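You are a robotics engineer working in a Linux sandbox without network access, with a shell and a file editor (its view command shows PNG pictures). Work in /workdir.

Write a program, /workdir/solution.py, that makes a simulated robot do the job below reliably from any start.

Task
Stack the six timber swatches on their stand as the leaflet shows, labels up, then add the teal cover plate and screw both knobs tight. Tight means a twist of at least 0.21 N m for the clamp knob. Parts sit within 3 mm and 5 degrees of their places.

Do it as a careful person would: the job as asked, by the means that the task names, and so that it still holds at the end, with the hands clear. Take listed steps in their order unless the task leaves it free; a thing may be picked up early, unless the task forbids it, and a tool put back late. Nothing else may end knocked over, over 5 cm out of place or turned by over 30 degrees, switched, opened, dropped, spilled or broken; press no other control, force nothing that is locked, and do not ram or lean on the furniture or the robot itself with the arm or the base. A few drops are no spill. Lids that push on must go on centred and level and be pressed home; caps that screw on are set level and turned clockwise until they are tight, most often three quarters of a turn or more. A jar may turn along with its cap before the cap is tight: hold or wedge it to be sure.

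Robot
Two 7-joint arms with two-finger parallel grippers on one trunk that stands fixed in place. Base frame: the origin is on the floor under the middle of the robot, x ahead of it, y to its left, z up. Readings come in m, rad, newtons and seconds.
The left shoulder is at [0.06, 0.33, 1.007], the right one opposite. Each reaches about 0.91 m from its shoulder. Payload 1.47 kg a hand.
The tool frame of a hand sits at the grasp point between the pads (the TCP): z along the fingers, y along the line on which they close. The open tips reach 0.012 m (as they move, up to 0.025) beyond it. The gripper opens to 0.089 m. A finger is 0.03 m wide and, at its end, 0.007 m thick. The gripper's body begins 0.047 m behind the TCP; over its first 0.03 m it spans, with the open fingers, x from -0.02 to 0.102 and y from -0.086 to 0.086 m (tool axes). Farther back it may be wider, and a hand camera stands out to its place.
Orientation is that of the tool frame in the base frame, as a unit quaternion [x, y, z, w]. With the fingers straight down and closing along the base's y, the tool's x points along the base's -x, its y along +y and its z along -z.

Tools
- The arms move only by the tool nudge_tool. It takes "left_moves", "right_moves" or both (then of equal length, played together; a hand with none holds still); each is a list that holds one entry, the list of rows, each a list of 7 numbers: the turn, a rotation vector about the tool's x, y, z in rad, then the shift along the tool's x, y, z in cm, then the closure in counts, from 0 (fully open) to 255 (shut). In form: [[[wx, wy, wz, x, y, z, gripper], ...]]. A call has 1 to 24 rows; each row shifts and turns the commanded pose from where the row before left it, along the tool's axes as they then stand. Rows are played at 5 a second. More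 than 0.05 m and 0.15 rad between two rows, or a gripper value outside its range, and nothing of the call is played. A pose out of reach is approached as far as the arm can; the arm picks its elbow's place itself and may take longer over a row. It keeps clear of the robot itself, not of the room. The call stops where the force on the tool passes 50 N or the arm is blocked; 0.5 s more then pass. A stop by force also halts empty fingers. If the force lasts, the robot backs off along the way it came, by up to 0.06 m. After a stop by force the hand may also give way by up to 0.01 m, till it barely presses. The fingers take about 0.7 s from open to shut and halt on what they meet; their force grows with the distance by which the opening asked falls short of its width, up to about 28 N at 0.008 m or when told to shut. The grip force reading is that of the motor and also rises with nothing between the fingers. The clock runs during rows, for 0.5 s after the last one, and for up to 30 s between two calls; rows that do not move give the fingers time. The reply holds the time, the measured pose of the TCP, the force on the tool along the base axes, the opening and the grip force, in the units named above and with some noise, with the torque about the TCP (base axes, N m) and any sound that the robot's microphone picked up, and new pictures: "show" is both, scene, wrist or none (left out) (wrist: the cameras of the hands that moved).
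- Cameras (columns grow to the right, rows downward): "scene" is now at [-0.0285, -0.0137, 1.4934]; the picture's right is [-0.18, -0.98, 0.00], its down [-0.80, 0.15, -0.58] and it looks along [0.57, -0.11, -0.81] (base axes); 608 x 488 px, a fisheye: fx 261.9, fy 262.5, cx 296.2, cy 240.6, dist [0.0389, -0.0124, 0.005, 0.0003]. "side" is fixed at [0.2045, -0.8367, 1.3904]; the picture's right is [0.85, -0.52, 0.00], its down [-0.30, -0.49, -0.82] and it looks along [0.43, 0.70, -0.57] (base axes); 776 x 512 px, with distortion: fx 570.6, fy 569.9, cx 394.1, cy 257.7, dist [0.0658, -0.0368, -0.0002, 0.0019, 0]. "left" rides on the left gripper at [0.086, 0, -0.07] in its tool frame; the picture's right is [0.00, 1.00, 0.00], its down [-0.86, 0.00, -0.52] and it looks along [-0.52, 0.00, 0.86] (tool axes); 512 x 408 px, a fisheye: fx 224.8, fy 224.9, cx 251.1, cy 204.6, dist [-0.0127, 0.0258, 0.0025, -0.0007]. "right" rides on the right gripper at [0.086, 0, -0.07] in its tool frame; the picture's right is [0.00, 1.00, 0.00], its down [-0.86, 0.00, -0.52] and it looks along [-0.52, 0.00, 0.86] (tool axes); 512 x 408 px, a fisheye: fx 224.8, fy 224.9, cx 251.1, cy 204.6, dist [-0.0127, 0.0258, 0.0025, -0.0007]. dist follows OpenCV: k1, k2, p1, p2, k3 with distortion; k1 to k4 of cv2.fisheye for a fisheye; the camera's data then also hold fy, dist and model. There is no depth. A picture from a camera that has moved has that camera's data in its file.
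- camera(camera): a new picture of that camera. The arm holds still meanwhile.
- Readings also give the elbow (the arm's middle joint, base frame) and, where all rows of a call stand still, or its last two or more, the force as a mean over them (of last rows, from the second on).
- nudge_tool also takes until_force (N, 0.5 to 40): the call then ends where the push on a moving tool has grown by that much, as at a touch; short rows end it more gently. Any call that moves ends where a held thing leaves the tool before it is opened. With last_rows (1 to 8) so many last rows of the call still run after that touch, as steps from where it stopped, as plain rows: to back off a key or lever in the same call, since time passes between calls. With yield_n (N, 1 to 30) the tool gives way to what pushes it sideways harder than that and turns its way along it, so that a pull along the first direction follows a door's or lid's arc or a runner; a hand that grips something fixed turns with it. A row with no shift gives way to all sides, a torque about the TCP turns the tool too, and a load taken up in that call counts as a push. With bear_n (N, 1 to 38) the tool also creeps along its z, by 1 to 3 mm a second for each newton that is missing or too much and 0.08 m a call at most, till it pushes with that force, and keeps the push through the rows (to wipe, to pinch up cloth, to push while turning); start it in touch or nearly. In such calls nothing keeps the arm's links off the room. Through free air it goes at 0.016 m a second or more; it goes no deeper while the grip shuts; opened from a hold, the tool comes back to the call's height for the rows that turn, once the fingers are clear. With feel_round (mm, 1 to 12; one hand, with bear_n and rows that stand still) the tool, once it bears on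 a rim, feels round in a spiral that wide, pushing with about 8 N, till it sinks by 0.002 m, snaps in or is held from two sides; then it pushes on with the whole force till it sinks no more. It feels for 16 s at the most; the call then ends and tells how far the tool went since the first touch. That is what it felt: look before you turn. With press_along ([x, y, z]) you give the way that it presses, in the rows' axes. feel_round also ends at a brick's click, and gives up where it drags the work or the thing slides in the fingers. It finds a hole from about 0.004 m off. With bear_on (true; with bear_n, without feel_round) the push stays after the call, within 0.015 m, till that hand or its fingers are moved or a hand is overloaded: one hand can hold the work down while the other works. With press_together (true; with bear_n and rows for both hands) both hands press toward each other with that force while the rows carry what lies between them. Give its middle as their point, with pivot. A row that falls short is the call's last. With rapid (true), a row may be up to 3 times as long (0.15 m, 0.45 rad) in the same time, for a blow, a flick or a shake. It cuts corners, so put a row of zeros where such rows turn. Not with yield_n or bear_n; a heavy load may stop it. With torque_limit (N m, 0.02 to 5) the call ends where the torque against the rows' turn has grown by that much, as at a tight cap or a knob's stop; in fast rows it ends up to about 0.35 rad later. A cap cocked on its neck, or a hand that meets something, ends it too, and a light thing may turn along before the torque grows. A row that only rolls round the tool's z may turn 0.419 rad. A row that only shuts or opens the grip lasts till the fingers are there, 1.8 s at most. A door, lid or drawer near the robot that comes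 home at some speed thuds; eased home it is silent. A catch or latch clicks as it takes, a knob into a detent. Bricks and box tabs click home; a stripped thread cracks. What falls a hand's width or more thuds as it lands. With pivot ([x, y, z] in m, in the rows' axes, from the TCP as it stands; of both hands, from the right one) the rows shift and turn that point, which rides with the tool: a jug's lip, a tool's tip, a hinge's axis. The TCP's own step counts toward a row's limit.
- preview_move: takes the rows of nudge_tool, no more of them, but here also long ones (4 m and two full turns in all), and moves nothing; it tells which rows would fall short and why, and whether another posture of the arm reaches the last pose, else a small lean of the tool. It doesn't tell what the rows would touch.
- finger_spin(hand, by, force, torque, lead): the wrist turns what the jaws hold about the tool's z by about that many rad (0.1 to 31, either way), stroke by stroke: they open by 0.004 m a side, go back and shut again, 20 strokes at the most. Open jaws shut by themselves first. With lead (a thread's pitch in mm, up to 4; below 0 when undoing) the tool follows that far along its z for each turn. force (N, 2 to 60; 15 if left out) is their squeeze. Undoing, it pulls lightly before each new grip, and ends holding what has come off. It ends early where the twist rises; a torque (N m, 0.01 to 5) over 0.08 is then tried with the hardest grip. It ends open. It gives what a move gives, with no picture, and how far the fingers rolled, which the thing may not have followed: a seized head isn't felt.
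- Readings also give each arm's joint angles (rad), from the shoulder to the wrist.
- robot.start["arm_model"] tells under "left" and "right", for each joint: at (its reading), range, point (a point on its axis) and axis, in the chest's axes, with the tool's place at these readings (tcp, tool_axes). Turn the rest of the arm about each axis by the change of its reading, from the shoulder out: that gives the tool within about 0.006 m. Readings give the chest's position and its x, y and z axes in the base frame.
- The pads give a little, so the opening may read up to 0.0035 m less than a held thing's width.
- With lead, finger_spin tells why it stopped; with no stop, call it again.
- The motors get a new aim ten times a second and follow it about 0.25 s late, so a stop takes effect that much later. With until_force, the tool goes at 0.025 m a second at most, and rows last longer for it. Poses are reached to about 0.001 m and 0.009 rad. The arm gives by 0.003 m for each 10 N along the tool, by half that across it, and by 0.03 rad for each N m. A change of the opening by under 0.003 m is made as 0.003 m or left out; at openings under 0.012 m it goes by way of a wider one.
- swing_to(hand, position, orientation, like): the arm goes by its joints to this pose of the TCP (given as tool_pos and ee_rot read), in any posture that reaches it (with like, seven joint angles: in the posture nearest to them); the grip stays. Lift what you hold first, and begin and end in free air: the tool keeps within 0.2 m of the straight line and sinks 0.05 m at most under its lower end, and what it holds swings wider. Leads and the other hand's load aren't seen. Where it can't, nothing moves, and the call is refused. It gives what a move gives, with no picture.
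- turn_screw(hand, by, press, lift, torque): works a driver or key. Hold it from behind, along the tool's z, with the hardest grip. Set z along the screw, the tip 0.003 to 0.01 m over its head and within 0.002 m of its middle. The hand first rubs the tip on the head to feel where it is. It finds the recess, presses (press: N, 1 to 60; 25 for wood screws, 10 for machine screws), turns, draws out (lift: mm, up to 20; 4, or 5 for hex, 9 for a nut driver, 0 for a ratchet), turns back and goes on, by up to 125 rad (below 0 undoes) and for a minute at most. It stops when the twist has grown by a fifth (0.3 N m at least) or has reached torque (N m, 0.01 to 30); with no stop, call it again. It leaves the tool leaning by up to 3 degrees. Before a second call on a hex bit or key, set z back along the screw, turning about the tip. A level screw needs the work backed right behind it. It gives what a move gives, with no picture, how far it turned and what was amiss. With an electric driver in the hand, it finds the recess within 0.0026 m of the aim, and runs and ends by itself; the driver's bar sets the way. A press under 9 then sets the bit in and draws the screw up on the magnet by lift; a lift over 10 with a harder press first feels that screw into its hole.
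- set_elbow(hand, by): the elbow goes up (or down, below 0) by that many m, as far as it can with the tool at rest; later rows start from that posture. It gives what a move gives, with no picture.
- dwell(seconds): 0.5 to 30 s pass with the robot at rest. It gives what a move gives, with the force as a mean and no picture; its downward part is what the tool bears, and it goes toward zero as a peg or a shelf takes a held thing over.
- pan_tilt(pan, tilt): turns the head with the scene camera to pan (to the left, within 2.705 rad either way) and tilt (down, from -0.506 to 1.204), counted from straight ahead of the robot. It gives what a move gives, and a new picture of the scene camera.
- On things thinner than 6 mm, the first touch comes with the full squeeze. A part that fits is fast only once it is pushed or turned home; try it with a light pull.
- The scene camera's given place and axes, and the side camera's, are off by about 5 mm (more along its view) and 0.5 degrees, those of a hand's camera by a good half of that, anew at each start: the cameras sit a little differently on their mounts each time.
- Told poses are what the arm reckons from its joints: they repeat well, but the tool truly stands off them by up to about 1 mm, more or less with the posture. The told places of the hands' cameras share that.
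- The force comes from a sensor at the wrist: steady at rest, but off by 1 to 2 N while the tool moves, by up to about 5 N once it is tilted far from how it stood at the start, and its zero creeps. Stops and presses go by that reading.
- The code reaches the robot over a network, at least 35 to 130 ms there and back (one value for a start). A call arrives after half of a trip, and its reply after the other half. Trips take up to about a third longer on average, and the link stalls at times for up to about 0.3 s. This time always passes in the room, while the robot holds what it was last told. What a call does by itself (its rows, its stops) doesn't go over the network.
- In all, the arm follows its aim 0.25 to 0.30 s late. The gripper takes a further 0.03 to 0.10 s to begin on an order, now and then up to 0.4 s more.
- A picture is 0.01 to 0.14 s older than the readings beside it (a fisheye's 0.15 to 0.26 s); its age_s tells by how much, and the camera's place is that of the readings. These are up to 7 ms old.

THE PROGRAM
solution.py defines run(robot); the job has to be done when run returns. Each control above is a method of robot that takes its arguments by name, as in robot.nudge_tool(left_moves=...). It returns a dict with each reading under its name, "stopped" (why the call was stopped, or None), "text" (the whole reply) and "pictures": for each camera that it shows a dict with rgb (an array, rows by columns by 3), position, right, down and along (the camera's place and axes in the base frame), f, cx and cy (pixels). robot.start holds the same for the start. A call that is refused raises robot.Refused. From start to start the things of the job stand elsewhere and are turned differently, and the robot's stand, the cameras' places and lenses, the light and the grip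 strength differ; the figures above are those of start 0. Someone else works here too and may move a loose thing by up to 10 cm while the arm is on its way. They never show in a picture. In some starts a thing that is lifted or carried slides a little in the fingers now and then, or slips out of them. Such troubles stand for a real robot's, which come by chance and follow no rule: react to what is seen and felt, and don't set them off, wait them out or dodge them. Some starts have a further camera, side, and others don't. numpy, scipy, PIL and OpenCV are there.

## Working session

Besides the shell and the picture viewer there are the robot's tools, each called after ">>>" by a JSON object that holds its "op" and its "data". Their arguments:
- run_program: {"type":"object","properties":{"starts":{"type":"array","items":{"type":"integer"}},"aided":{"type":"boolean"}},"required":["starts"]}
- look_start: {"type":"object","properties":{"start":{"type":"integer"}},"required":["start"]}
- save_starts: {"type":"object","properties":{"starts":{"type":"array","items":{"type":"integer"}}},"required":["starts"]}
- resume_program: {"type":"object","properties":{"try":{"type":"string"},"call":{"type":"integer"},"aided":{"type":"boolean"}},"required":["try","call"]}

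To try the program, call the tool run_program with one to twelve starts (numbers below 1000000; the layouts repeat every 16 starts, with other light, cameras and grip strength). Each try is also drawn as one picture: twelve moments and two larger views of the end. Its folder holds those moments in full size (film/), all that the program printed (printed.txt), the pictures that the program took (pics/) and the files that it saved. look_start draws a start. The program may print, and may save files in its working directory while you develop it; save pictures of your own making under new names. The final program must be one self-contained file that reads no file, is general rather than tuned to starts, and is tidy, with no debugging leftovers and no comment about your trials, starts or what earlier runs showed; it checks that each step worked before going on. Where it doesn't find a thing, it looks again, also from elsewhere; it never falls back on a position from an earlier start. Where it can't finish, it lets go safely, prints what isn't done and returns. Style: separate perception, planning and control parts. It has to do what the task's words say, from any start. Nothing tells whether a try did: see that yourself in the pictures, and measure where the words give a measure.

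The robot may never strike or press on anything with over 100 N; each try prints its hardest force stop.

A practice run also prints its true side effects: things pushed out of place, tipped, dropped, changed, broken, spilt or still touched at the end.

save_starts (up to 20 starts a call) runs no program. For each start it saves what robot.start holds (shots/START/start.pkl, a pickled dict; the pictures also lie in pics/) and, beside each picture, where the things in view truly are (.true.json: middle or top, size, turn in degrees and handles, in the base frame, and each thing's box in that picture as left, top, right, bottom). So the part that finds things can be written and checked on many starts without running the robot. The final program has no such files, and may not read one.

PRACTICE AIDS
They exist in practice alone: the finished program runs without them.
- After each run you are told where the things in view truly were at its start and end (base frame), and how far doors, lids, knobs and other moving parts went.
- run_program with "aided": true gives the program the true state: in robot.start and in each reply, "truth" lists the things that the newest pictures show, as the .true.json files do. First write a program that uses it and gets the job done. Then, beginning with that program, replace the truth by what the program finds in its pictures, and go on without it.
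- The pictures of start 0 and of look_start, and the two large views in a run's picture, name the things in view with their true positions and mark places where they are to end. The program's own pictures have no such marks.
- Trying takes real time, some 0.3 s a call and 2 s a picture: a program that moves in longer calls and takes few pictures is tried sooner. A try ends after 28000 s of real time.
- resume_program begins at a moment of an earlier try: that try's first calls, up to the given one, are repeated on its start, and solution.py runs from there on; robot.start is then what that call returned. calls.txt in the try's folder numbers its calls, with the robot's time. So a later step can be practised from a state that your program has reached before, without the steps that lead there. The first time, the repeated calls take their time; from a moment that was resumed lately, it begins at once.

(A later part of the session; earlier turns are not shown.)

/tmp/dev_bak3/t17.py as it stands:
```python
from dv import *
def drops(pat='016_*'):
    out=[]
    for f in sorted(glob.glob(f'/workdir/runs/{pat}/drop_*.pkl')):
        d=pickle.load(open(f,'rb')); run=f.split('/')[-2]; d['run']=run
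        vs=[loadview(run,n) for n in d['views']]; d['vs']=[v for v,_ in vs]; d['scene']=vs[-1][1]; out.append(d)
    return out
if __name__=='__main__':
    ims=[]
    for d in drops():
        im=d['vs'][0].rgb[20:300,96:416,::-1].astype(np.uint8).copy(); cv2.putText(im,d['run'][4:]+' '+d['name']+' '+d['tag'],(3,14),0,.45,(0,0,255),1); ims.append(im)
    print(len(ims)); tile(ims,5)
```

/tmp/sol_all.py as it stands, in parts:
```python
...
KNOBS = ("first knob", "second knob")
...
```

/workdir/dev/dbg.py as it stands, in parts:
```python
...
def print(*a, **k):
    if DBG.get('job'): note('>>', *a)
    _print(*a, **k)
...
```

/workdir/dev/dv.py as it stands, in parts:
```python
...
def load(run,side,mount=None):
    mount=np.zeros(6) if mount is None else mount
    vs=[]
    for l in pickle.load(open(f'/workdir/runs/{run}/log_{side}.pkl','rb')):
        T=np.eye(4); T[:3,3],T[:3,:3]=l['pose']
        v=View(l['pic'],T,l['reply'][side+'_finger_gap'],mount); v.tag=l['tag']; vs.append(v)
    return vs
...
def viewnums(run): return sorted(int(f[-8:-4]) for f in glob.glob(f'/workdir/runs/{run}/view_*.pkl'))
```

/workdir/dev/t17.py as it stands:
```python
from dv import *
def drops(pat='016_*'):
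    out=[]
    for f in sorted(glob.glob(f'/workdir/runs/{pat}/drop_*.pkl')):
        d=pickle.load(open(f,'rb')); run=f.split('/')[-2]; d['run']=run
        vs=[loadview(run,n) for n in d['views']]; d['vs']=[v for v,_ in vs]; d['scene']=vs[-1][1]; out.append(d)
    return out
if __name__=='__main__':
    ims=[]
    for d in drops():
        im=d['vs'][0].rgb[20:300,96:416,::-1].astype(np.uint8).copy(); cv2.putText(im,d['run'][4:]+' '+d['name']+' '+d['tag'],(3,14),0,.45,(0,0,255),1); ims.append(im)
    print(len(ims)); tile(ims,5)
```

```bash
cd /workdir/dev; W=165 ./L 018_start203 200 | grep -v agreement | head -120
```

```text
[206 378] CHAOS ipe [ 0.6135 -0.1537  0.8728] 
[209 382] SLIPPED ipe 0.0 [ 0.6135 -0.1534  0.8935] -70.7829
[210 382] >> Setback: the ipe slipped out of the fingers.
[217 398] on studs? ipe d(-0.4 -0.3 28.0|47 -0 -7) hole:96/0.49 holeE:16/0.25 mark:33/0.21 side:150/0.40
[217 398] guess ipe [ 0.6458 -0.1312  0.7519] 150.6712 3
[217 398] fallen fit ipe d(-3.4 -3.6 2.0|-16 -340 3114) hole:96/1.00 holeE:30/1.00 labelE:30/0.93 side:174/0.98
[217 398] found fallen ipe [ 0.645  -0.1351  0.7484] 163.132 T(0.4 -0.7 68.0)
[217 398] move ipe right lean 16.8501 x 0.0502 to [ 0.6509 -0.6013  0.8451] -102.1486 tilt 90.1388 hand 89.2043
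[220 408] fallen fit ipe d(1.6 0.8 -1.5|-17 5 -2) hole:32/1.00 holeE:10/1.00 side:87/0.92
[224 413] >> Setback: the fingers missed the ipe.
[232 429] on studs? ipe d(-0.5 -0.2 44.5|-48 12 -3) hole:96/0.45 holeE:15/0.33 mark:21/0.33 side:173/0.29
[232 429] guess ipe [ 0.6462 -0.132   0.7484] 159.6936 3
[232 429] fallen fit ipe d(-2.1 -1.9 -0.7|-22 -95 3129) hole:96/1.00 holeE:30/1.00 labelE:30/0.97 side:230/1.00
[232 429] found fallen ipe [ 0.6451 -0.1347  0.7484] 163.1642 T(0.4 -0.2 68.0)
[232 429] move ipe right lean 19.4815 x -0.0454 to [ 0.6509 -0.5997  0.8537] -116.5936 tilt 79.0569 hand 90.4688
[235 439] fallen fit ipe d(0.3 0.3 0.3|0 -5 -3) hole:32/1.00 holeE:10/1.00 side:76/0.97
[242 449] CHAOS ipe [ 0.6447 -0.1343  0.7682] 
[245 452] SLIPPED ipe 0.0 [ 0.645  -0.1339  0.788 ] -68.3716
[246 453] >> Setback: the ipe slipped out of the fingers.
[254 470] on studs? ipe d(-0.0 -0.0 44.1|-0 16 -1) hole:96/0.45 holeE:18/0.21 mark:22/0.32 side:174/0.31
[254 470] guess ipe [ 0.6367 -0.1342  0.7602] 19.2858 3
[254 470] fallen fit ipe d(-3.9 3.1 -12.9|7 -3129 -98) hole:96/1.00 holeE:30/1.00 labelE:30/1.00 side:173/0.99
[254 470] found fallen ipe [ 0.6392 -0.1374  0.747 ] 164.3241 T(0.7 0.1 71.0)
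[254 470] move ipe right lean 18.5253 x -0.0541 to [0.5571 0.0809 0.8501] 93.7339 tilt 80.0 hand 90.196
[257 484] fallen fit ipe d(-0.5 0.4 -0.8|-10 -6 0) hole:32/1.00 holeE:19/1.00 labelE:10/1.00 side:80/0.97
[273 514] found ipe [ 0.5634 -0.0072  0.7518] T(0.4 -0.2 -0.1)
[277 523] forget first knob hole:16/0.58 side:23/0.10
[277 523] found first knob [ 0.6152 -0.2032  0.7565] T(0.2 -1.2 11.2)
[289 543] CHAOS ipe [ 0.7071 -0.1209  0.8704] 
[292 546] SLIPPED ipe 0.0 [ 0.707  -0.1216  0.8902] -71.0351
[293 548] >> Setback: the ipe slipped out of the fingers.
[300 564] on studs? ipe d(0.9 -1.8 75.2|122 188 -29) hole:96/0.36 holeE:19/0.00 mark:33/0.46 side:295/0.47
[300 564] guess ipe [ 0.7059 -0.113   0.8276] 154.3318 3
[300 564] fallen fit ipe d(-4.1 3.5 -15.5|32 3088 274) hole:96/0.80 holeE:19/1.00 mark:33/0.88 side:220/0.82
[300 564] found fallen ipe [ 0.7059 -0.1213  0.8418] 16.3719 T(0.7 0.2 72.0)
[300 564] move ipe right lean 14.9672 x -0.0006 to [ 0.5575 -0.0625  0.7522] -87.3686 tilt 0.0 hand 2.0248
[302 577] fallen fit ipe d(-0.2 -0.0 0.3|29 2 -2) hole:32/0.72 holeE:10/1.00 mark:11/1.00 side:88/0.86
[319 602] found ipe [ 0.5575 -0.0622  0.7519] T(0.5 -0.2 -0.2)
[331 620] SLIPPED ipe 0.0075 [ 0.6131 -0.154   0.7913] -71.195
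[332 620] >> Setback: the ipe slipped out of the fingers.
[340 637] on studs? ipe d(-1.3 0.4 -13.8|39 164 -2) hole:96/0.60 holeE:22/0.42 side:54/0.02
[340 637] guess ipe [ 0.6158 -0.0982  0.8638] 95.4711 3
[340 637] fallen fit ipe d(-2.7 2.1 -2.6|-26 -3084 -123) hole:12/0.00 holeE:3/0.40 labelE:10/0.30 mark:11/0.06 side:289/0.15
[340 637] forget second knob hole:16/0.33 side:24/0.53
[340 637] forget first knob hole:16/0.00 side:12/0.67
[346 658] on studs? ipe d(-0.5 -1.5 35.6|140 -45 -18) hole:96/0.46 holeE:30/0.17 mark:11/0.00 side:154/0.39
[346 658] guess ipe [ 0.6041 -0.1301  0.7605] 22.6573 3
[346 658] fallen fit ipe d(6.4 -3.9 0.6|-132 686 -3023) hole:96/0.99 holeE:30/1.00 mark:33/1.00 side:220/0.97
[346 658] found fallen ipe [ 0.6055 -0.123   0.7626] 5.9507 T(0.4 -0.6 72.0)
[346 658] move ipe right lean 10.4244 x -0.0015 to [ 0.5825 -0.1375  0.7529] -72.4422 tilt 0.0 hand 4.835
[349 672] fallen fit ipe d(-0.2 0.4 0.7|9 6 -1) hole:32/1.00 holeE:10/1.00 mark:11/1.00 side:88/0.95
[368 702] on studs? ipe d(-0.5 -0.8 20.2|134 -31 -19) hole:89/0.46 holeE:27/0.22 mark:21/0.24 side:151/0.50
[368 702] guess ipe [ 0.5815 -0.088   0.8656] 93.0061 3
[368 702] fallen fit ipe d(4.9 4.9 1.1|2 204 3124) hole:15/0.40 labelE:10/0.00 mark:11/0.03 side:224/0.13
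[368 702] guess first knob [ 0.6027 -0.148   0.746 ] 180.0 3
[368 702] guess second knob [ 0.6027 -0.148   0.746 ] 180.0 3
[374 730] on studs? ipe d(-0.6 0.1 24.9|23 4 -1) hole:96/0.47 holeE:18/0.00 mark:11/0.64 side:203/0.32
[374 730] guess ipe [ 0.585  -0.1394  0.7509] 153.6629 3
[374 730] fallen fit ipe d(5.3 3.7 -11.4|71 2958 743) hole:96/0.94 holeE:30/1.00 mark:32/1.00 side:218/0.97
[374 730] found fallen ipe [ 0.5819 -0.1348  0.7627] 5.9397 T(-0.1 -0.4 73.0)
[374 730] move ipe right lean 10.1833 x -0.0014 to [ 0.5825 -0.1375  0.7528] -72.8776 tilt 0.0 hand 4.3827
[377 744] fallen fit ipe d(-0.4 0.0 0.9|15 6 -1) hole:32/0.88 holeE:10/1.00 mark:11/1.00 side:88/1.00
[400 779] on studs? ipe d(-0.6 -0.7 20.3|130 -31 -19) hole:84/0.48 holeE:27/0.26 mark:20/0.20 side:131/0.58
[400 779] guess ipe [ 0.5696 -0.0707  0.8657] 89.7984 3
[400 779] fallen fit ipe d(-2.1 4.1 -0.3|71 41 3121) holeE:5/0.20 labelE:10/0.03 side:297/0.32
[400 779] guess first knob [ 0.6029 -0.1501  0.7458] 180.0 3
[400 779] guess second knob [ 0.6029 -0.1501  0.7458] 180.0 3
[406 807] on studs? ipe d(0.0 1.5 21.4|-4 16 1) hole:96/0.48 holeE:16/0.62 mark:9/0.78 side:174/0.26
[406 807] guess ipe [ 0.5875 -0.1391  0.7608] 151.7063 3
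[406 807] fallen fit ipe d(-4.6 2.9 -4.0|2625 -4 -15) hole:96/0.98 holeE:30/1.00 mark:26/1.00 side:213/0.99
[406 807] found fallen ipe [ 0.5819 -0.1358  0.7626] 5.8644 T(-0.1 -0.4 73.0)
[406 807] move ipe right lean 10.138 x -0.0014 to [ 0.5825 -0.1375  0.7528] -73.197 tilt 0.0 hand 4.3793
[409 820] fallen fit ipe d(-0.3 0.2 0.9|21 5 -0) hole:32/0.81 holeE:10/1.00 mark:11/1.00 side:88/1.00
[431 854] on studs? ipe d(-0.4 -0.6 20.2|115 -24 -15) hole:89/0.44 holeE:27/0.26 mark:21/0.19 side:169/0.45
[431 854] guess ipe [ 0.5852 -0.1323  0.7593] 152.5465 3
[431 854] fallen fit ipe d(-2.2 -2.1 -4.8|18 3031 737) hole:96/1.00 holeE:30/1.00 mark:33/1.00 side:220/1.00
[431 854] found fallen ipe [ 0.5818 -0.1352  0.7627] 5.6624 T(-0.0 0.2 73.0)
[431 854] move ipe right lean 10.002 x -0.0014 to [ 0.5825 -0.1375  0.7528] -73.524 tilt 0.0 hand 4.3412
[434 868] fallen fit ipe d(-0.2 0.0 1.0|-6 5 -0) hole:32/0.75 holeE:10/1.00 mark:11/1.00 side:88/1.00
[453 899] on studs? ipe d(-0.6 -0.5 20.4|111 -27 -17) hole:89/0.43 holeE:27/0.23 mark:21/0.27 side:165/0.46
[453 899] guess ipe [ 0.5873 -0.1338  0.7591] 152.3361 3
[453 899] fallen fit ipe d(-2.0 -2.1 -4.9|14 3026 743) hole:96/1.00 holeE:30/1.00 mark:33/1.00 side:220/0.99
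[453 899] found fallen ipe [ 0.5839 -0.1366  0.7626] 5.6583 T(-0.0 -0.2 74.0)
[453 899] move ipe right lean 10.0025 x -0.0014 to [ 0.5825 -0.1375  0.7528] -74.1064 tilt 0.0 hand 4.3461
[456 913] fallen fit ipe d(-0.3 0.0 0.9|-5 7 -0) hole:32/0.78 holeE:10/1.00 mark:11/1.00 side:88/1.00
[475 944] on studs? ipe d(-0.4 -0.6 20.4|115 -25 -15) hole:85/0.43 holeE:27/0.22 mark:20/0.26 side:167/0.45
[475 944] guess ipe [ 0.5855 -0.0831  0.8659] 87.6546 3
[475 944] fallen fit ipe d(9.0 1.5 -11.3|-36 3127 292) hole:32/0.22 holeE:30/0.97 labelE:16/0.20 side:304/0.38
[475 944] guess first knob [ 0.5993 -0.1455  0.7454] 180.0 3
[475 944] guess second knob [ 0.5993 -0.1455  0.7454] 180.0 3
[481 973] on studs? ipe d(-0.2 0.8 26.2|5 32 15) hole:96/0.42 holeE:19/0.05 mark:11/0.64 side:203/0.31
[481 973] guess ipe [ 0.5841 -0.1426  0.7523] 155.3216 3
[481 973] fallen fit ipe d(-5.6 -2.8 -10.6|2657 -73 -148) hole:96/0.94 holeE:30/0.97 mark:31/1.00 side:217/0.97
[481 973] found fallen ipe [ 0.581  -0.1377  0.7631] 6.2515 T(-0.1 -0.4 75.0)
[481 973] move ipe right lean 10.4123 x -0.0014 to [ 0.5825 -0.1375  0.7528] -74.9112 tilt 0.0 hand 4.4677
[484 986] fallen fit ipe d(-0.3 -0.3 0.6|36 3 -1) hole:32/1.00 holeE:10/1.00 mark:11/1.00 side:88/1.00
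[506 1020] on studs? ipe d(-0.4 -0.6 20.6|98 -27 -14) hole:85/0.48 holeE:27/0.26 mark:20/0.28 side:201/0.38
[506 1020] guess ipe [ 0.5545 -0.0905  0.8692] 85.1228 3
[506 1020] fallen fit ipe d(-0.1 1.7 -8.1|9 -3123 3) hole:16/0.21 holeE:4/0.29 labelE:10/0.01 side:302/0.20
[506 1020] guess first knob [ 0.5981 -0.128   0.7397] 180.0 3
[506 1020] guess second knob [ 0.5981 -0.128   0.7397] 180.0 3
[512 1048] on studs? ipe d(-0.8 -1.2 20.1|39 -36 -29) hole:72/0.47 holeE:12/0.83 mark:9/0.44 side:180/0.34
[512 1048] guess ipe [ 0.5888 -0.1397  0.7608] 146.8251 3
[512 1048] fallen fit ipe d(5.5 -2.1 -4.3|15 3001 831) hole:96/1.00 holeE:30/1.00 mark:25/1.00 side:213/0.97
[512 1048] found fallen ipe [ 0.5834 -0.1353  0.7628] 5.9279 T(-0.2 0.2 74.0)
[512 1048] move ipe right lean 10.2002 x -0.0014 to [ 0.5825 -0.1375  0.7528] -74.5936 tilt 0.0 hand 4.4261
[515 1062] fallen fit ipe d(-0.4 -0.1 -12.1|3127 -0 -32) hole:32/0.84 holeE:10/1.00 labelE:10/0.90 side:88/1.00
[536 1094] on studs? ipe d(-0.5 -0.5 20.0|142 -27 -16) hole:89/0.48 holeE:27/0.22 mark:20/0.20 side:105/0.71
[536 1094] guess ipe [ 0.5803 -0.1337  0.7699] 28.0913 3
[536 1094] fallen fit ipe d(-1.9 2.1 -7.3|-38 770 -3035) hole:96/1.00 holeE:30/1.00 mark:33/1.00 side:220/0.99
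[536 1094] found fallen ipe [ 0.5825 -0.1357  0.7626] 5.7175 T(0.5 -0.3 75.0)
[536 1094] move ipe right lean 10.0222 x -0.0014 to [ 0.5825 -0.1375  0.7528] -75.1143 tilt 0.0 hand 4.3219
[539 1108] fallen fit ipe d(-0.5 0.2 -11.9|-3131 1 37) hole:32/1.00 holeE:10/1.00 labelE:10/0.90 side:88/0.99
[558 1138] on studs? ipe d(-0.4 -0.5 20.6|94 -24 -16) hole:83/0.39 holeE:27/0.22 mark:21/0.30 side:187/0.40
[558 1138] guess ipe [ 0.5631 -0.0712  0.8658] 89.8495 3
[558 1138] fallen fit ipe d(-2.3 -0.6 -8.2|-15 -3121 284) hole:26/0.15 holeE:2/0.50 mark:11/0.09 side:276/0.18
[558 1138] guess first knob [ 0.601  -0.1444  0.7456] 180.0 3
[558 1138] guess second knob [ 0.601  -0.1444  0.7456] 180.0 3
[564 1166] on studs? ipe d(-1.3 0.2 6.8|110 -173 12) hole:96/0.59 holeE:4/0.00 mark:7/0.71 side:79/0.15
[564 1166] guess ipe [ 0.5858 -0.1398  0.7538] 149.0634 3
```

```bash
cd /workdir/dev; W=165 ./L 018_start203 780 | grep -v 'agreement\|on studs' | cut -c1-150 | head -60; awk '{n=substr($1,2)+0} n>=858 && n<=866' ../runs/018_start203/log.txt | cut -c1-220
```

```text
[785 1659] guess second knob [ 0.6092 -0.2106  0.7564] 0.0 1
[792 1677] guess second knob [ 0.8165 -0.1692  0.8496] 90.0 0
[799 1696] guess second knob [ 0.6096 -0.2109  0.7564] 0.0 2
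[805 1711] guess second knob [ 0.8937 -0.2926  0.7681] 180.0 0
[811 1727] guess second knob [ 0.6095 -0.2109  0.7564] 0.0 1
[817 1741] guess second knob [ 0.6912 -0.0827  0.7962] 0.0 3
[823 1759] guess second knob [ 0.7239 -0.1069  0.8496] 0.0 3
[823 1759] found fallen second knob [ 0.7239 -0.1069  0.8496] 0.0 T(113.9 103.1 -7.5)
[823 1759] move second knob right lean 20.0 x -0.0069 to [ 0.72   -0.4     0.7564] -48.9733 tilt 0.0 hand 20.0
[826 1767] >> Setback: the second knob is not where it was.
[834 1786] guess second knob [ 0.6901 -0.1121  0.8103] 0.0 3
[834 1786] found fallen second knob [ 0.6901 -0.1121  0.8103] 0.0 T(80.1 97.9 -7.5)
[834 1786] move second knob right lean 50.0 x -0.0177 to [ 0.745  -0.3875  0.7568] 25.8319 tilt 0.0 hand 50.0
[837 1799] >> Setback: the second knob is not where it was.
[844 1812] guess second knob [ 0.7348 -0.1101  0.8339] 0.0 3
[844 1812] found fallen second knob [ 0.7348 -0.1101  0.8339] 0.0 T(124.8 99.9 -7.5)
[844 1812] move second knob right lean 40.0 x 0.0 to [ 0.72   -0.3875  0.7575] 3.6241 tilt 0.0 hand 40.0
[846 1818] >> Setback: the second knob is not where it was.
[854 1836] guess second knob [ 0.8648 -0.0571  0.8339] 180.0 3
[860 1853] guess second knob [ 0.7919 -0.0905  0.866 ] 90.0 3
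[864 1865] >> Setback: the right hand was stopped on its way.
[871 1879] guess second knob [ 0.7469 -0.1452  0.8457] 0.0 3
[871 1879] found fallen second knob [ 0.7469 -0.1452  0.8457] 0.0 T(135.9 70.8 -5.5)
[871 1879] slide second knob right [ 0.7497 -0.1452  0.8743] [0.058  0.0155 0.    ]
[883 1907] guess second knob [ 0.7475 -0.1737  0.8357] 0.0 3
[889 1926] guess second knob [ 0.6104 -0.2168  0.7564] 0.0 2
[896 1944] guess second knob [ 0.8106 -0.1212  0.8435] 180.0 0
[903 1964] guess second knob [ 0.7432 -0.1748  0.8321] 0.0 3
[909 1980] guess second knob [ 0.8756 -0.2845  0.7848] 180.0 0
[915 1997] guess second knob [ 0.6108 -0.2167  0.7564] 0.0 1
[921 2012] guess second knob [ 0.8887 -0.1166  0.7605] 180.0 0
[927 2029] guess second knob [ 0.745  -0.1799  0.8274] 0.0 3
[933 2047] guess second knob [ 0.7185 -0.2616  0.7658] 90.0 0
[939 2066] guess second knob [ 0.8633 -0.1272  0.8017] 90.0 3
[946 2085] guess second knob [ 0.8679 -0.1069  0.7848] 90.0 0
[953 2106] guess second knob [ 0.7437 -0.1752  0.832 ] 0.0 3
[960 2125] guess second knob [0.6638 0.0042 0.7612] 90.0 0
[967 2143] guess second knob [ 0.6914 -0.0094  0.8686] 0.0 3
[967 2143] found fallen second knob [ 0.6914 -0.0094  0.8686] 0.0 T(80.4 206.6 -5.5)
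[967 2143] move second knob left lean 10.0 x 0.0 to [0.57   0.0375 0.7564] -155.2226 tilt 0.0 hand 10.0
[970 2153] >> Setback: the second knob is not where it was.
[977 2164] guess second knob [0.6466 0.0448 0.7979] 0.0 3
[983 2182] guess second knob [ 0.6224 -0.0287  0.7538] 90.0 3
[991 2197] guess second knob [0.6104 0.0557 0.8799] 0.0 3
[859 1852]     r [ 0.7059 -0.0805  0.9   ] d(-53.1 -52.9 -18.3|495 -903 -121) F [0.6, -0.6, -0.9] [0.2, 0.11, 0.11] g 0.0888  
[860 1853] guess second knob [ 0.7919 -0.0905  0.866 ] 90.0 3
[860 1853] agreement 0.0858
[861 1861]     r [ 0.56 -0.13  0.96] d(2.4 -25.0 57.1|984 -98 330) F [0.1, -0.4, -0.8] [0.13, 0.03, 0.07] g 0.0888  
[863 1864]     r [ 0.56 -0.42  0.96] d(-39.0 -246.6 159.3|986 -76 298) F [0.0, -0.7, 1.3] [0.06, 0.07, 0.12] g 0.0852  stopped in row 7 (right hand): the force on the tool passed its limit at 62 N (the readings are from 
[864 1865]     r [ 0.592  -0.1734  0.8392] d(-0.2 1.5 -0.3|15 -2 9) F [0.2, -0.6, -0.9] [0.15, 0.03, 0.1] g 0.0888  
[864 1865] >> Setback: the right hand was stopped on its way.
[865 1866]     r [ 0.592  -0.1734  0.8827] d(-0.3 1.4 -1.0|12 -3 11) F [0.6, -0.4, -1.4] [0.19, 0.03, 0.13] g 0.0888  
[866 1868]     r [ 0.7158 -0.1153  0.9   ] d(-0.5 3.1 0.5|22 1 5) F [0.7, -0.4, -1.2] [0.01, 0.11, 0.02] g 0.0888  
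```

```bash
cd /workdir/dev; cat t19.py | head -60; cat t23.py | head -50; ls ../runs
```

```text
from t17 import *
import time
def box(v,name,T,im,col=(0,0,255),k=1):
    sh=SHAPES[name]; n=len(sh.outline)
    top=np.c_[sh.outline,np.zeros(n)]; bot=top-(sh.height-sh.undercut)*UP
    segs=[(a,b) for r in (top,bot) for a,b in zip(r,np.roll(r,1,0))]+list(zip(top,bot))
    for a,b in segs:
        q=v.project(apply(T,np.linspace(a,b,8)))*k; cv2.polylines(im,[np.round(q*16).astype(np.int32)],False,col,1,cv2.LINE_AA,4)
    for x in sh.holes:
        q=v.project(apply(T,np.c_[polygon(sh.hole_radius,10)+(x,0),np.zeros(10)]))*k; cv2.polylines(im,[np.round(q*16).astype(np.int32)],True,(0,255,255),1,cv2.LINE_AA,4)
def cut(v,name,T,size=260):
    half=32 if name in KNOBS else 130; k=size/2/half
    im=cv2.resize(v.rgb[...,::-1].astype(np.uint8),None,fx=k,fy=k,interpolation=cv2.INTER_CUBIC); box(v,name,T,im,k=k)
    c=np.clip(np.round(v.project(T[:3,3])*k).astype(int),0,np.array(im.shape[1::-1])); im=cv2.copyMakeBorder(im,*[size//2]*4,cv2.BORDER_CONSTANT)
    return im[c[1]:c[1]+size,c[0]:c[0]+size].copy()
if __name__=='__main__':
  ims=[]
  for d in drops():
    sc=d['scene']; name=d['name']; t0=time.time()
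    S=sc.silhouettes(name,d['vs']); t1=time.time()
    T=S.search()
    if name not in KNOBS:
        f=fit_fallen(SHAPES[name],T,d['vs'],sc.solids()); print('   ',diff(T,f.pose),show(f)); T=f.pose
    c=apply(T,SHAPES[name].middle)
    tr=min([t for v in d['vs'] for t in v.d['truth'] if t['name'].startswith('clamp' if name in KNOBS else name)],key=lambda t:np.linalg.norm(c-t['centre']))
    print(d['run'],name,'err',(1000*(c-tr['centre'])).round(1),'tilt',np.degrees(tilt_of(T)).round(),tr['tilt'],'t',round(t1-t0,1),round(time.time()-t1,1),end=' '); S.agree_with(T)
    ims+=[cut(v,name,T) for v in d['vs'][:2]]
  tile(ims,6)
from t17 import *
from t19 import cut
import time
ims=[]
for d in drops():
    sc=d['scene']; name=d['name']; t0=time.time(); sc.last_seen={}
    DBG['quiet']=True
    import copy
    flat=[(c:=copy.deepcopy(sc)).find_missing([v]) and name in c.poses for v in d['vs']]
    ok=sc.find_fallen(name,d['vs']); t1=time.time()
    if not ok: print(d['run'],name,'not found',flat); continue
    conf=[sc.confirm(name,v) for v in d['vs']]
    p=plan_move(sc,name,[sc.poses['stand']]); t2=time.time()
    sl=plan_slide(sc,name)
    T=sc.poses[name]
    print(d['run'],name,'flat',flat,'conf',conf,'tilt %.0f'%np.degrees(tilt_of(T)),end=' ')
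    if p:
        side,g,place=p; ang=lambda t:'lean %.0f side %.0f roll %.1f'%(np.degrees(np.arctan2(t[2,0],-t[2,2])),np.degrees(np.arcsin(t[2,1])),roll(side,t))
        print(side,'w%.0f'%(1000*span(SHAPES[name],g)),ang(T@g),'->',ang(place@g),'tilt %.0f'%np.degrees(tilt_of(place)),'drop %.1f'%(1000*(apply(place,SHAPES[name].rims)[:,2].min()-sc.bench)),place[:2,3],end=' ')
    print('slide',sl and (sl[0],sl[2][:2]),'t %.0f %.0f %.0f'%(t1-t0,t2-t1,time.time()-t2))
002_start0
003_start0
004_start0
004_start10
004_start11
004_start12
004_start2
004_start3
004_start4
004_start5
004_start6
004_start9
005_start8
006_start8
007_start1
007_start6
007_start9
008_start6
009_start6
010_start6
011_start6
012_start6
013_start6
014_start100
014_start101
014_start102
014_start103
014_start104
014_start105
014_start106
014_start107
015_start0
016_start0
016_start1
016_start10
016_start2
016_start3
016_start4
016_start5
016_start6
016_start8
016_start9
017_start102
017_start105
018_start200
018_start201
018_start202
018_start203
019_start202
020_start202
```

```bash
cd /workdir/dev; cat > t24.py <<'E'
from dv import *
run='018_start203'; last=None
for n in viewnums(run):
    d=pickle.load(open(f'/workdir/runs/{run}/view_{n:04d}.pkl','rb'))
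    k=[(np.round(t['centre'],3).tolist(),t.get('tilt')) for t in d['truth'] if t['name'].startswith('clamp')]
    kn={a:np.round(b[:2,3],3).tolist() for a,b in d['poses'].items() if a in KNOBS}
    if (k,kn)!=last: print(n,k,kn)
    last=(k,kn)
E
python t24.py | head -70; W=165 ./L 018_start203 590 790 | grep -v 'agreement\|on studs' | cut -c1-150 | head -70
```

```text
4 [([0.603, -0.156, 0.748], 0), ([0.652, -0.231, 0.748], 0)] {}
21 [([0.603, -0.156, 0.748], 0), ([0.652, -0.231, 0.748], 0)] {'first knob': [0.604, -0.158], 'second knob': [0.653, -0.234]}
45 [([0.603, -0.156, 0.748], 0), ([0.652, -0.231, 0.748], 0)] {'first knob': [0.604, -0.158], 'second knob': [0.652, -0.232]}
49 [([0.603, -0.156, 0.748], 0), ([0.652, -0.232, 0.749], 0)] {'first knob': [0.604, -0.158], 'second knob': [0.652, -0.232]}
53 [([0.603, -0.156, 0.748], 0), ([0.62, -0.238, 0.776], 0)] {'first knob': [0.604, -0.158]}
62 [([0.603, -0.156, 0.748], 0), ([0.621, -0.237, 0.748], 0)] {'first knob': [0.604, -0.158], 'second knob': [0.62, -0.238]}
81 [([0.597, -0.155, 0.748], 0), ([0.621, -0.237, 0.748], 0)] {'first knob': [0.604, -0.158], 'second knob': [0.62, -0.238]}
101 [([0.597, -0.155, 0.748], 0), ([0.622, -0.244, 0.75], 12)] {'first knob': [0.604, -0.158], 'second knob': [0.62, -0.238]}
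118 [([0.597, -0.155, 0.748], 0), ([0.624, -0.241, 0.748], 0)] {'first knob': [0.604, -0.158], 'second knob': [0.62, -0.238]}
170 [([0.597, -0.155, 0.748], 0), ([0.635, -0.198, 0.748], 0)] {'first knob': [0.604, -0.158], 'second knob': [0.62, -0.238]}
213 [([0.023, -0.987, 0.014], 90), ([0.62, -0.2, 0.748], 0)] {'first knob': [0.604, -0.158], 'second knob': [0.62, -0.238]}
228 [([0.023, -0.987, 0.014], 90), ([0.619, -0.2, 0.748], 0)] {'first knob': [0.604, -0.158], 'second knob': [0.62, -0.238]}
250 [([0.023, -0.987, 0.014], 90), ([0.615, -0.202, 0.748], 0)] {'first knob': [0.604, -0.158], 'second knob': [0.62, -0.238]}
279 [([0.023, -0.987, 0.014], 90), ([0.615, -0.202, 0.748], 0)] {'second knob': [0.62, -0.238], 'first knob': [0.615, -0.203]}
336 [([0.023, -0.987, 0.014], 90), ([0.614, -0.205, 0.749], 5)] {'second knob': [0.62, -0.238], 'first knob': [0.615, -0.203]}
342 [([0.023, -0.987, 0.014], 90), ([0.614, -0.205, 0.749], 5)] {}
358 [([0.023, -0.987, 0.014], 90), ([0.614, -0.206, 0.748], 0)] {}
364 [([0.023, -0.987, 0.014], 90), ([0.614, -0.205, 0.749], 6)] {}
389 [([0.023, -0.987, 0.014], 90), ([0.614, -0.206, 0.748], 0)] {}
396 [([0.023, -0.987, 0.014], 90), ([0.612, -0.205, 0.749], 6)] {}
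420 [([0.023, -0.987, 0.014], 90), ([0.613, -0.206, 0.748], 0)] {}
427 [([0.023, -0.987, 0.014], 90), ([0.611, -0.206, 0.749], 6)] {}
442 [([0.023, -0.987, 0.014], 90), ([0.611, -0.206, 0.748], 0)] {}
449 [([0.023, -0.987, 0.014], 90), ([0.611, -0.206, 0.749], 6)] {}
464 [([0.023, -0.987, 0.014], 90), ([0.611, -0.208, 0.748], 0)] {}
471 [([0.023, -0.987, 0.014], 90), ([0.61, -0.207, 0.749], 6)] {}
495 [([0.023, -0.987, 0.014], 90), ([0.611, -0.207, 0.748], 0)] {}
502 [([0.023, -0.987, 0.014], 90), ([0.61, -0.207, 0.749], 6)] {}
525 [([0.023, -0.987, 0.014], 90), ([0.611, -0.208, 0.748], 0)] {}
532 [([0.023, -0.987, 0.014], 90), ([0.61, -0.208, 0.749], 5)] {}
547 [([0.023, -0.987, 0.014], 90), ([0.61, -0.209, 0.748], 0)] {}
554 [([0.023, -0.987, 0.014], 90), ([0.609, -0.208, 0.749], 5)] {}
578 [([0.023, -0.987, 0.014], 90), ([0.609, -0.209, 0.749], 5)] {}
594 [([0.023, -0.987, 0.014], 90), ([0.609, -0.21, 0.748], 0)] {}
601 [([0.023, -0.987, 0.014], 90), ([0.609, -0.21, 0.749], 5)] {}
617 [([0.023, -0.987, 0.014], 90), ([0.61, -0.21, 0.748], 0)] {}
624 [([0.023, -0.987, 0.014], 90), ([0.61, -0.209, 0.749], 5)] {}
639 [([0.023, -0.987, 0.014], 90), ([0.611, -0.21, 0.748], 0)] {}
646 [([0.023, -0.987, 0.014], 90), ([0.609, -0.209, 0.749], 5)] {}
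663 [([0.023, -0.987, 0.014], 90), ([0.61, -0.21, 0.748], 0)] {}
672 [([0.023, -0.987, 0.014], 90), ([0.61, -0.21, 0.748], 0)] {'first knob': [0.61, -0.211]}
723 [([0.023, -0.987, 0.014], 90), ([0.61, -0.21, 0.748], 0)] {'first knob': [0.61, -0.211], 'second knob': [0.725, -0.11]}
726 [([0.023, -0.987, 0.014], 90), ([0.61, -0.21, 0.748], 0)] {'first knob': [0.61, -0.211]}
732 [([0.023, -0.987, 0.014], 90), ([0.61, -0.21, 0.748], 0)] {'first knob': [0.61, -0.211], 'second knob': [0.684, -0.117]}
745 [([0.023, -0.987, 0.014], 90), ([0.61, -0.21, 0.748], 0)] {'first knob': [0.61, -0.211]}
757 [([0.023, -0.987, 0.014], 90), ([0.61, -0.21, 0.748], 0)] {'first knob': [0.61, -0.211], 'second knob': [0.725, -0.183]}
760 [([0.023, -0.987, 0.014], 90), ([0.61, -0.21, 0.748], 0)] {'first knob': [0.61, -0.211]}
826 [([0.023, -0.987, 0.014], 90), ([0.61, -0.21, 0.748], 0)] {'first knob': [0.61, -0.211], 'second knob': [0.724, -0.107]}
829 [([0.023, -0.987, 0.014], 90), ([0.61, -0.21, 0.748], 0)] {'first knob': [0.61, -0.211]}
837 [([0.023, -0.987, 0.014], 90), ([0.61, -0.21, 0.748], 0)] {'first knob': [0.61, -0.211], 'second knob': [0.69, -0.112]}
840 [([0.023, -0.987, 0.014], 90), ([0.61, -0.21, 0.748], 0)] {'first knob': [0.61, -0.211]}
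846 [([0.023, -0.987, 0.014], 90), ([0.61, -0.21, 0.748], 0)] {'first knob': [0.61, -0.211], 'second knob': [0.735, -0.11]}
850 [([0.023, -0.987, 0.014], 90), ([0.61, -0.21, 0.748], 0)] {'first knob': [0.61, -0.211]}
867 [([0.023, -0.987, 0.014], 90), ([0.611, -0.216, 0.748], 0)] {'first knob': [0.61, -0.211]}
970 [([0.023, -0.987, 0.014], 90), ([0.611, -0.216, 0.748], 0)] {'first knob': [0.61, -0.211], 'second knob': [0.691, -0.009]}
973 [([0.023, -0.987, 0.014], 90), ([0.611, -0.216, 0.748], 0)] {'first knob': [0.61, -0.211]}
[605 1251] guess ipe [ 0.5854 -0.1321  0.7606] 151.6799 3
[605 1251] fallen fit ipe d(-2.5 -3.0 -3.6|11 3033 774) hole:96/0.99 holeE:30/1.00 mark:33/1.00 side:220/0.98
[605 1251] found fallen ipe [ 0.5818 -0.1354  0.7626] 5.5902 T(-0.1 0.0 76.0)
[605 1251] move ipe right lean 10.0248 x -0.0014 to [ 0.5825 -0.1375  0.7528] -76.3408 tilt 0.0 hand 4.4546
[608 1264] fallen fit ipe d(-0.6 0.0 1.0|5 5 -1) hole:32/0.84 holeE:10/1.00 mark:11/1.00 side:88/0.99
[628 1298] guess ipe [ 0.5795 -0.1327  0.77  ] 27.3487 3
[628 1298] fallen fit ipe d(2.4 -2.3 -7.5|-480 -20 9) hole:96/0.99 holeE:30/1.00 mark:33/1.00 side:220/1.00
[628 1298] found fallen ipe [ 0.5815 -0.1352  0.7624] 5.5902 T(0.6 0.2 77.0)
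[628 1298] move ipe right lean 10.0131 x -0.0014 to [ 0.5825 -0.1375  0.7528] -76.9502 tilt 0.0 hand 4.4335
[631 1310] fallen fit ipe d(-0.5 0.1 -11.8|3141 -1 -34) hole:32/0.97 holeE:10/1.00 labelE:10/0.90 side:88/0.99
[650 1341] guess ipe [ 0.5866 -0.1327  0.7594] 151.9915 3
[650 1341] fallen fit ipe d(-2.4 -2.0 -4.7|15 3027 758) hole:96/1.00 holeE:30/1.00 mark:33/1.00 side:220/0.99
[650 1341] found fallen ipe [ 0.5832 -0.1356  0.7628] 5.5539 T(0.3 -0.2 77.0)
[650 1341] move ipe right lean 10.0088 x -0.0014 to [ 0.57   -0.1375  0.7528] -92.3304 tilt 0.0 hand 4.4621
[653 1354] fallen fit ipe d(-0.5 -0.0 0.7|-6 6 -1) hole:32/0.81 holeE:10/1.00 mark:11/1.00 side:88/1.00
[670 1377] found ipe [ 0.5699 -0.137   0.7519] T(-0.1 0.0 -0.2)
[670 1377] found first knob [ 0.6096 -0.2111  0.7565] T(-0.4 -1.1 -1.5)
[676 1389] guess second knob [ 0.8371 -0.1109  0.7957] 180.0 2
[682 1406] guess second knob [ 0.7377 -0.1765  0.8262] 0.0 3
[689 1424] guess second knob [ 0.7971 -0.1213  0.8583] 180.0 1
[696 1443] guess second knob [ 0.7483 -0.1712  0.836 ] 0.0 3
[702 1459] guess second knob [ 0.8969 -0.2926  0.7639] 180.0 0
[708 1475] guess second knob [ 0.7978 -0.6342  0.828 ] 90.0 0
[714 1490] guess second knob [ 0.6923 -0.0856  0.7907] 0.0 3
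[720 1507] guess second knob [ 0.7249 -0.1098  0.8507] 0.0 3
[720 1507] found fallen second knob [ 0.7249 -0.1098  0.8507] 0.0 T(114.9 100.2 -7.5)
[720 1507] move second knob right lean 20.0 x 0.0 to [ 0.72   -0.4     0.7564] 41.0461 tilt 0.0 hand 20.0
[723 1516] >> Setback: the second knob is not where it was.
[730 1534] guess second knob [ 0.6836 -0.1168  0.8227] 0.0 3
[730 1534] found fallen second knob [ 0.6836 -0.1168  0.8227] 0.0 T(73.6 93.2 -7.5)
[730 1534] move second knob right lean 40.0 x -0.0129 to [ 0.6825 -0.4     0.7575] -71.4019 tilt 0.0 hand 40.0
[742 1554] >> Setback: the fingers missed the second knob.
[749 1571] guess second knob [ 0.7238 -0.1405  0.8423] 0.0 3
[755 1588] guess second knob [ 0.7254 -0.1833  0.8099] 0.0 3
[755 1588] found fallen second knob [ 0.7254 -0.1833  0.8099] 0.0 T(115.4 26.7 -7.5)
[755 1588] move second knob right lean 0.0001 x 0.0 to [ 0.72   -0.4     0.7564] -120.6515 tilt 0.0 hand 0.0001
[757 1595] >> Setback: the second knob is not where it was.
[764 1610] guess second knob [ 0.7196 -0.2229  0.7819] 0.0 3
[764 1610] found fallen second knob [ 0.7196 -0.2229  0.7819] 0.0 T(109.6 -12.9 -7.5)
[764 1610] slide second knob right [ 0.7196 -0.2229  0.8065] [-0.06  0.    0.  ]
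[779 1642] guess second knob [ 0.8616 -0.2851  0.7975] 90.0 3
[785 1659] guess second knob [ 0.6092 -0.2106  0.7564] 0.0 1
```

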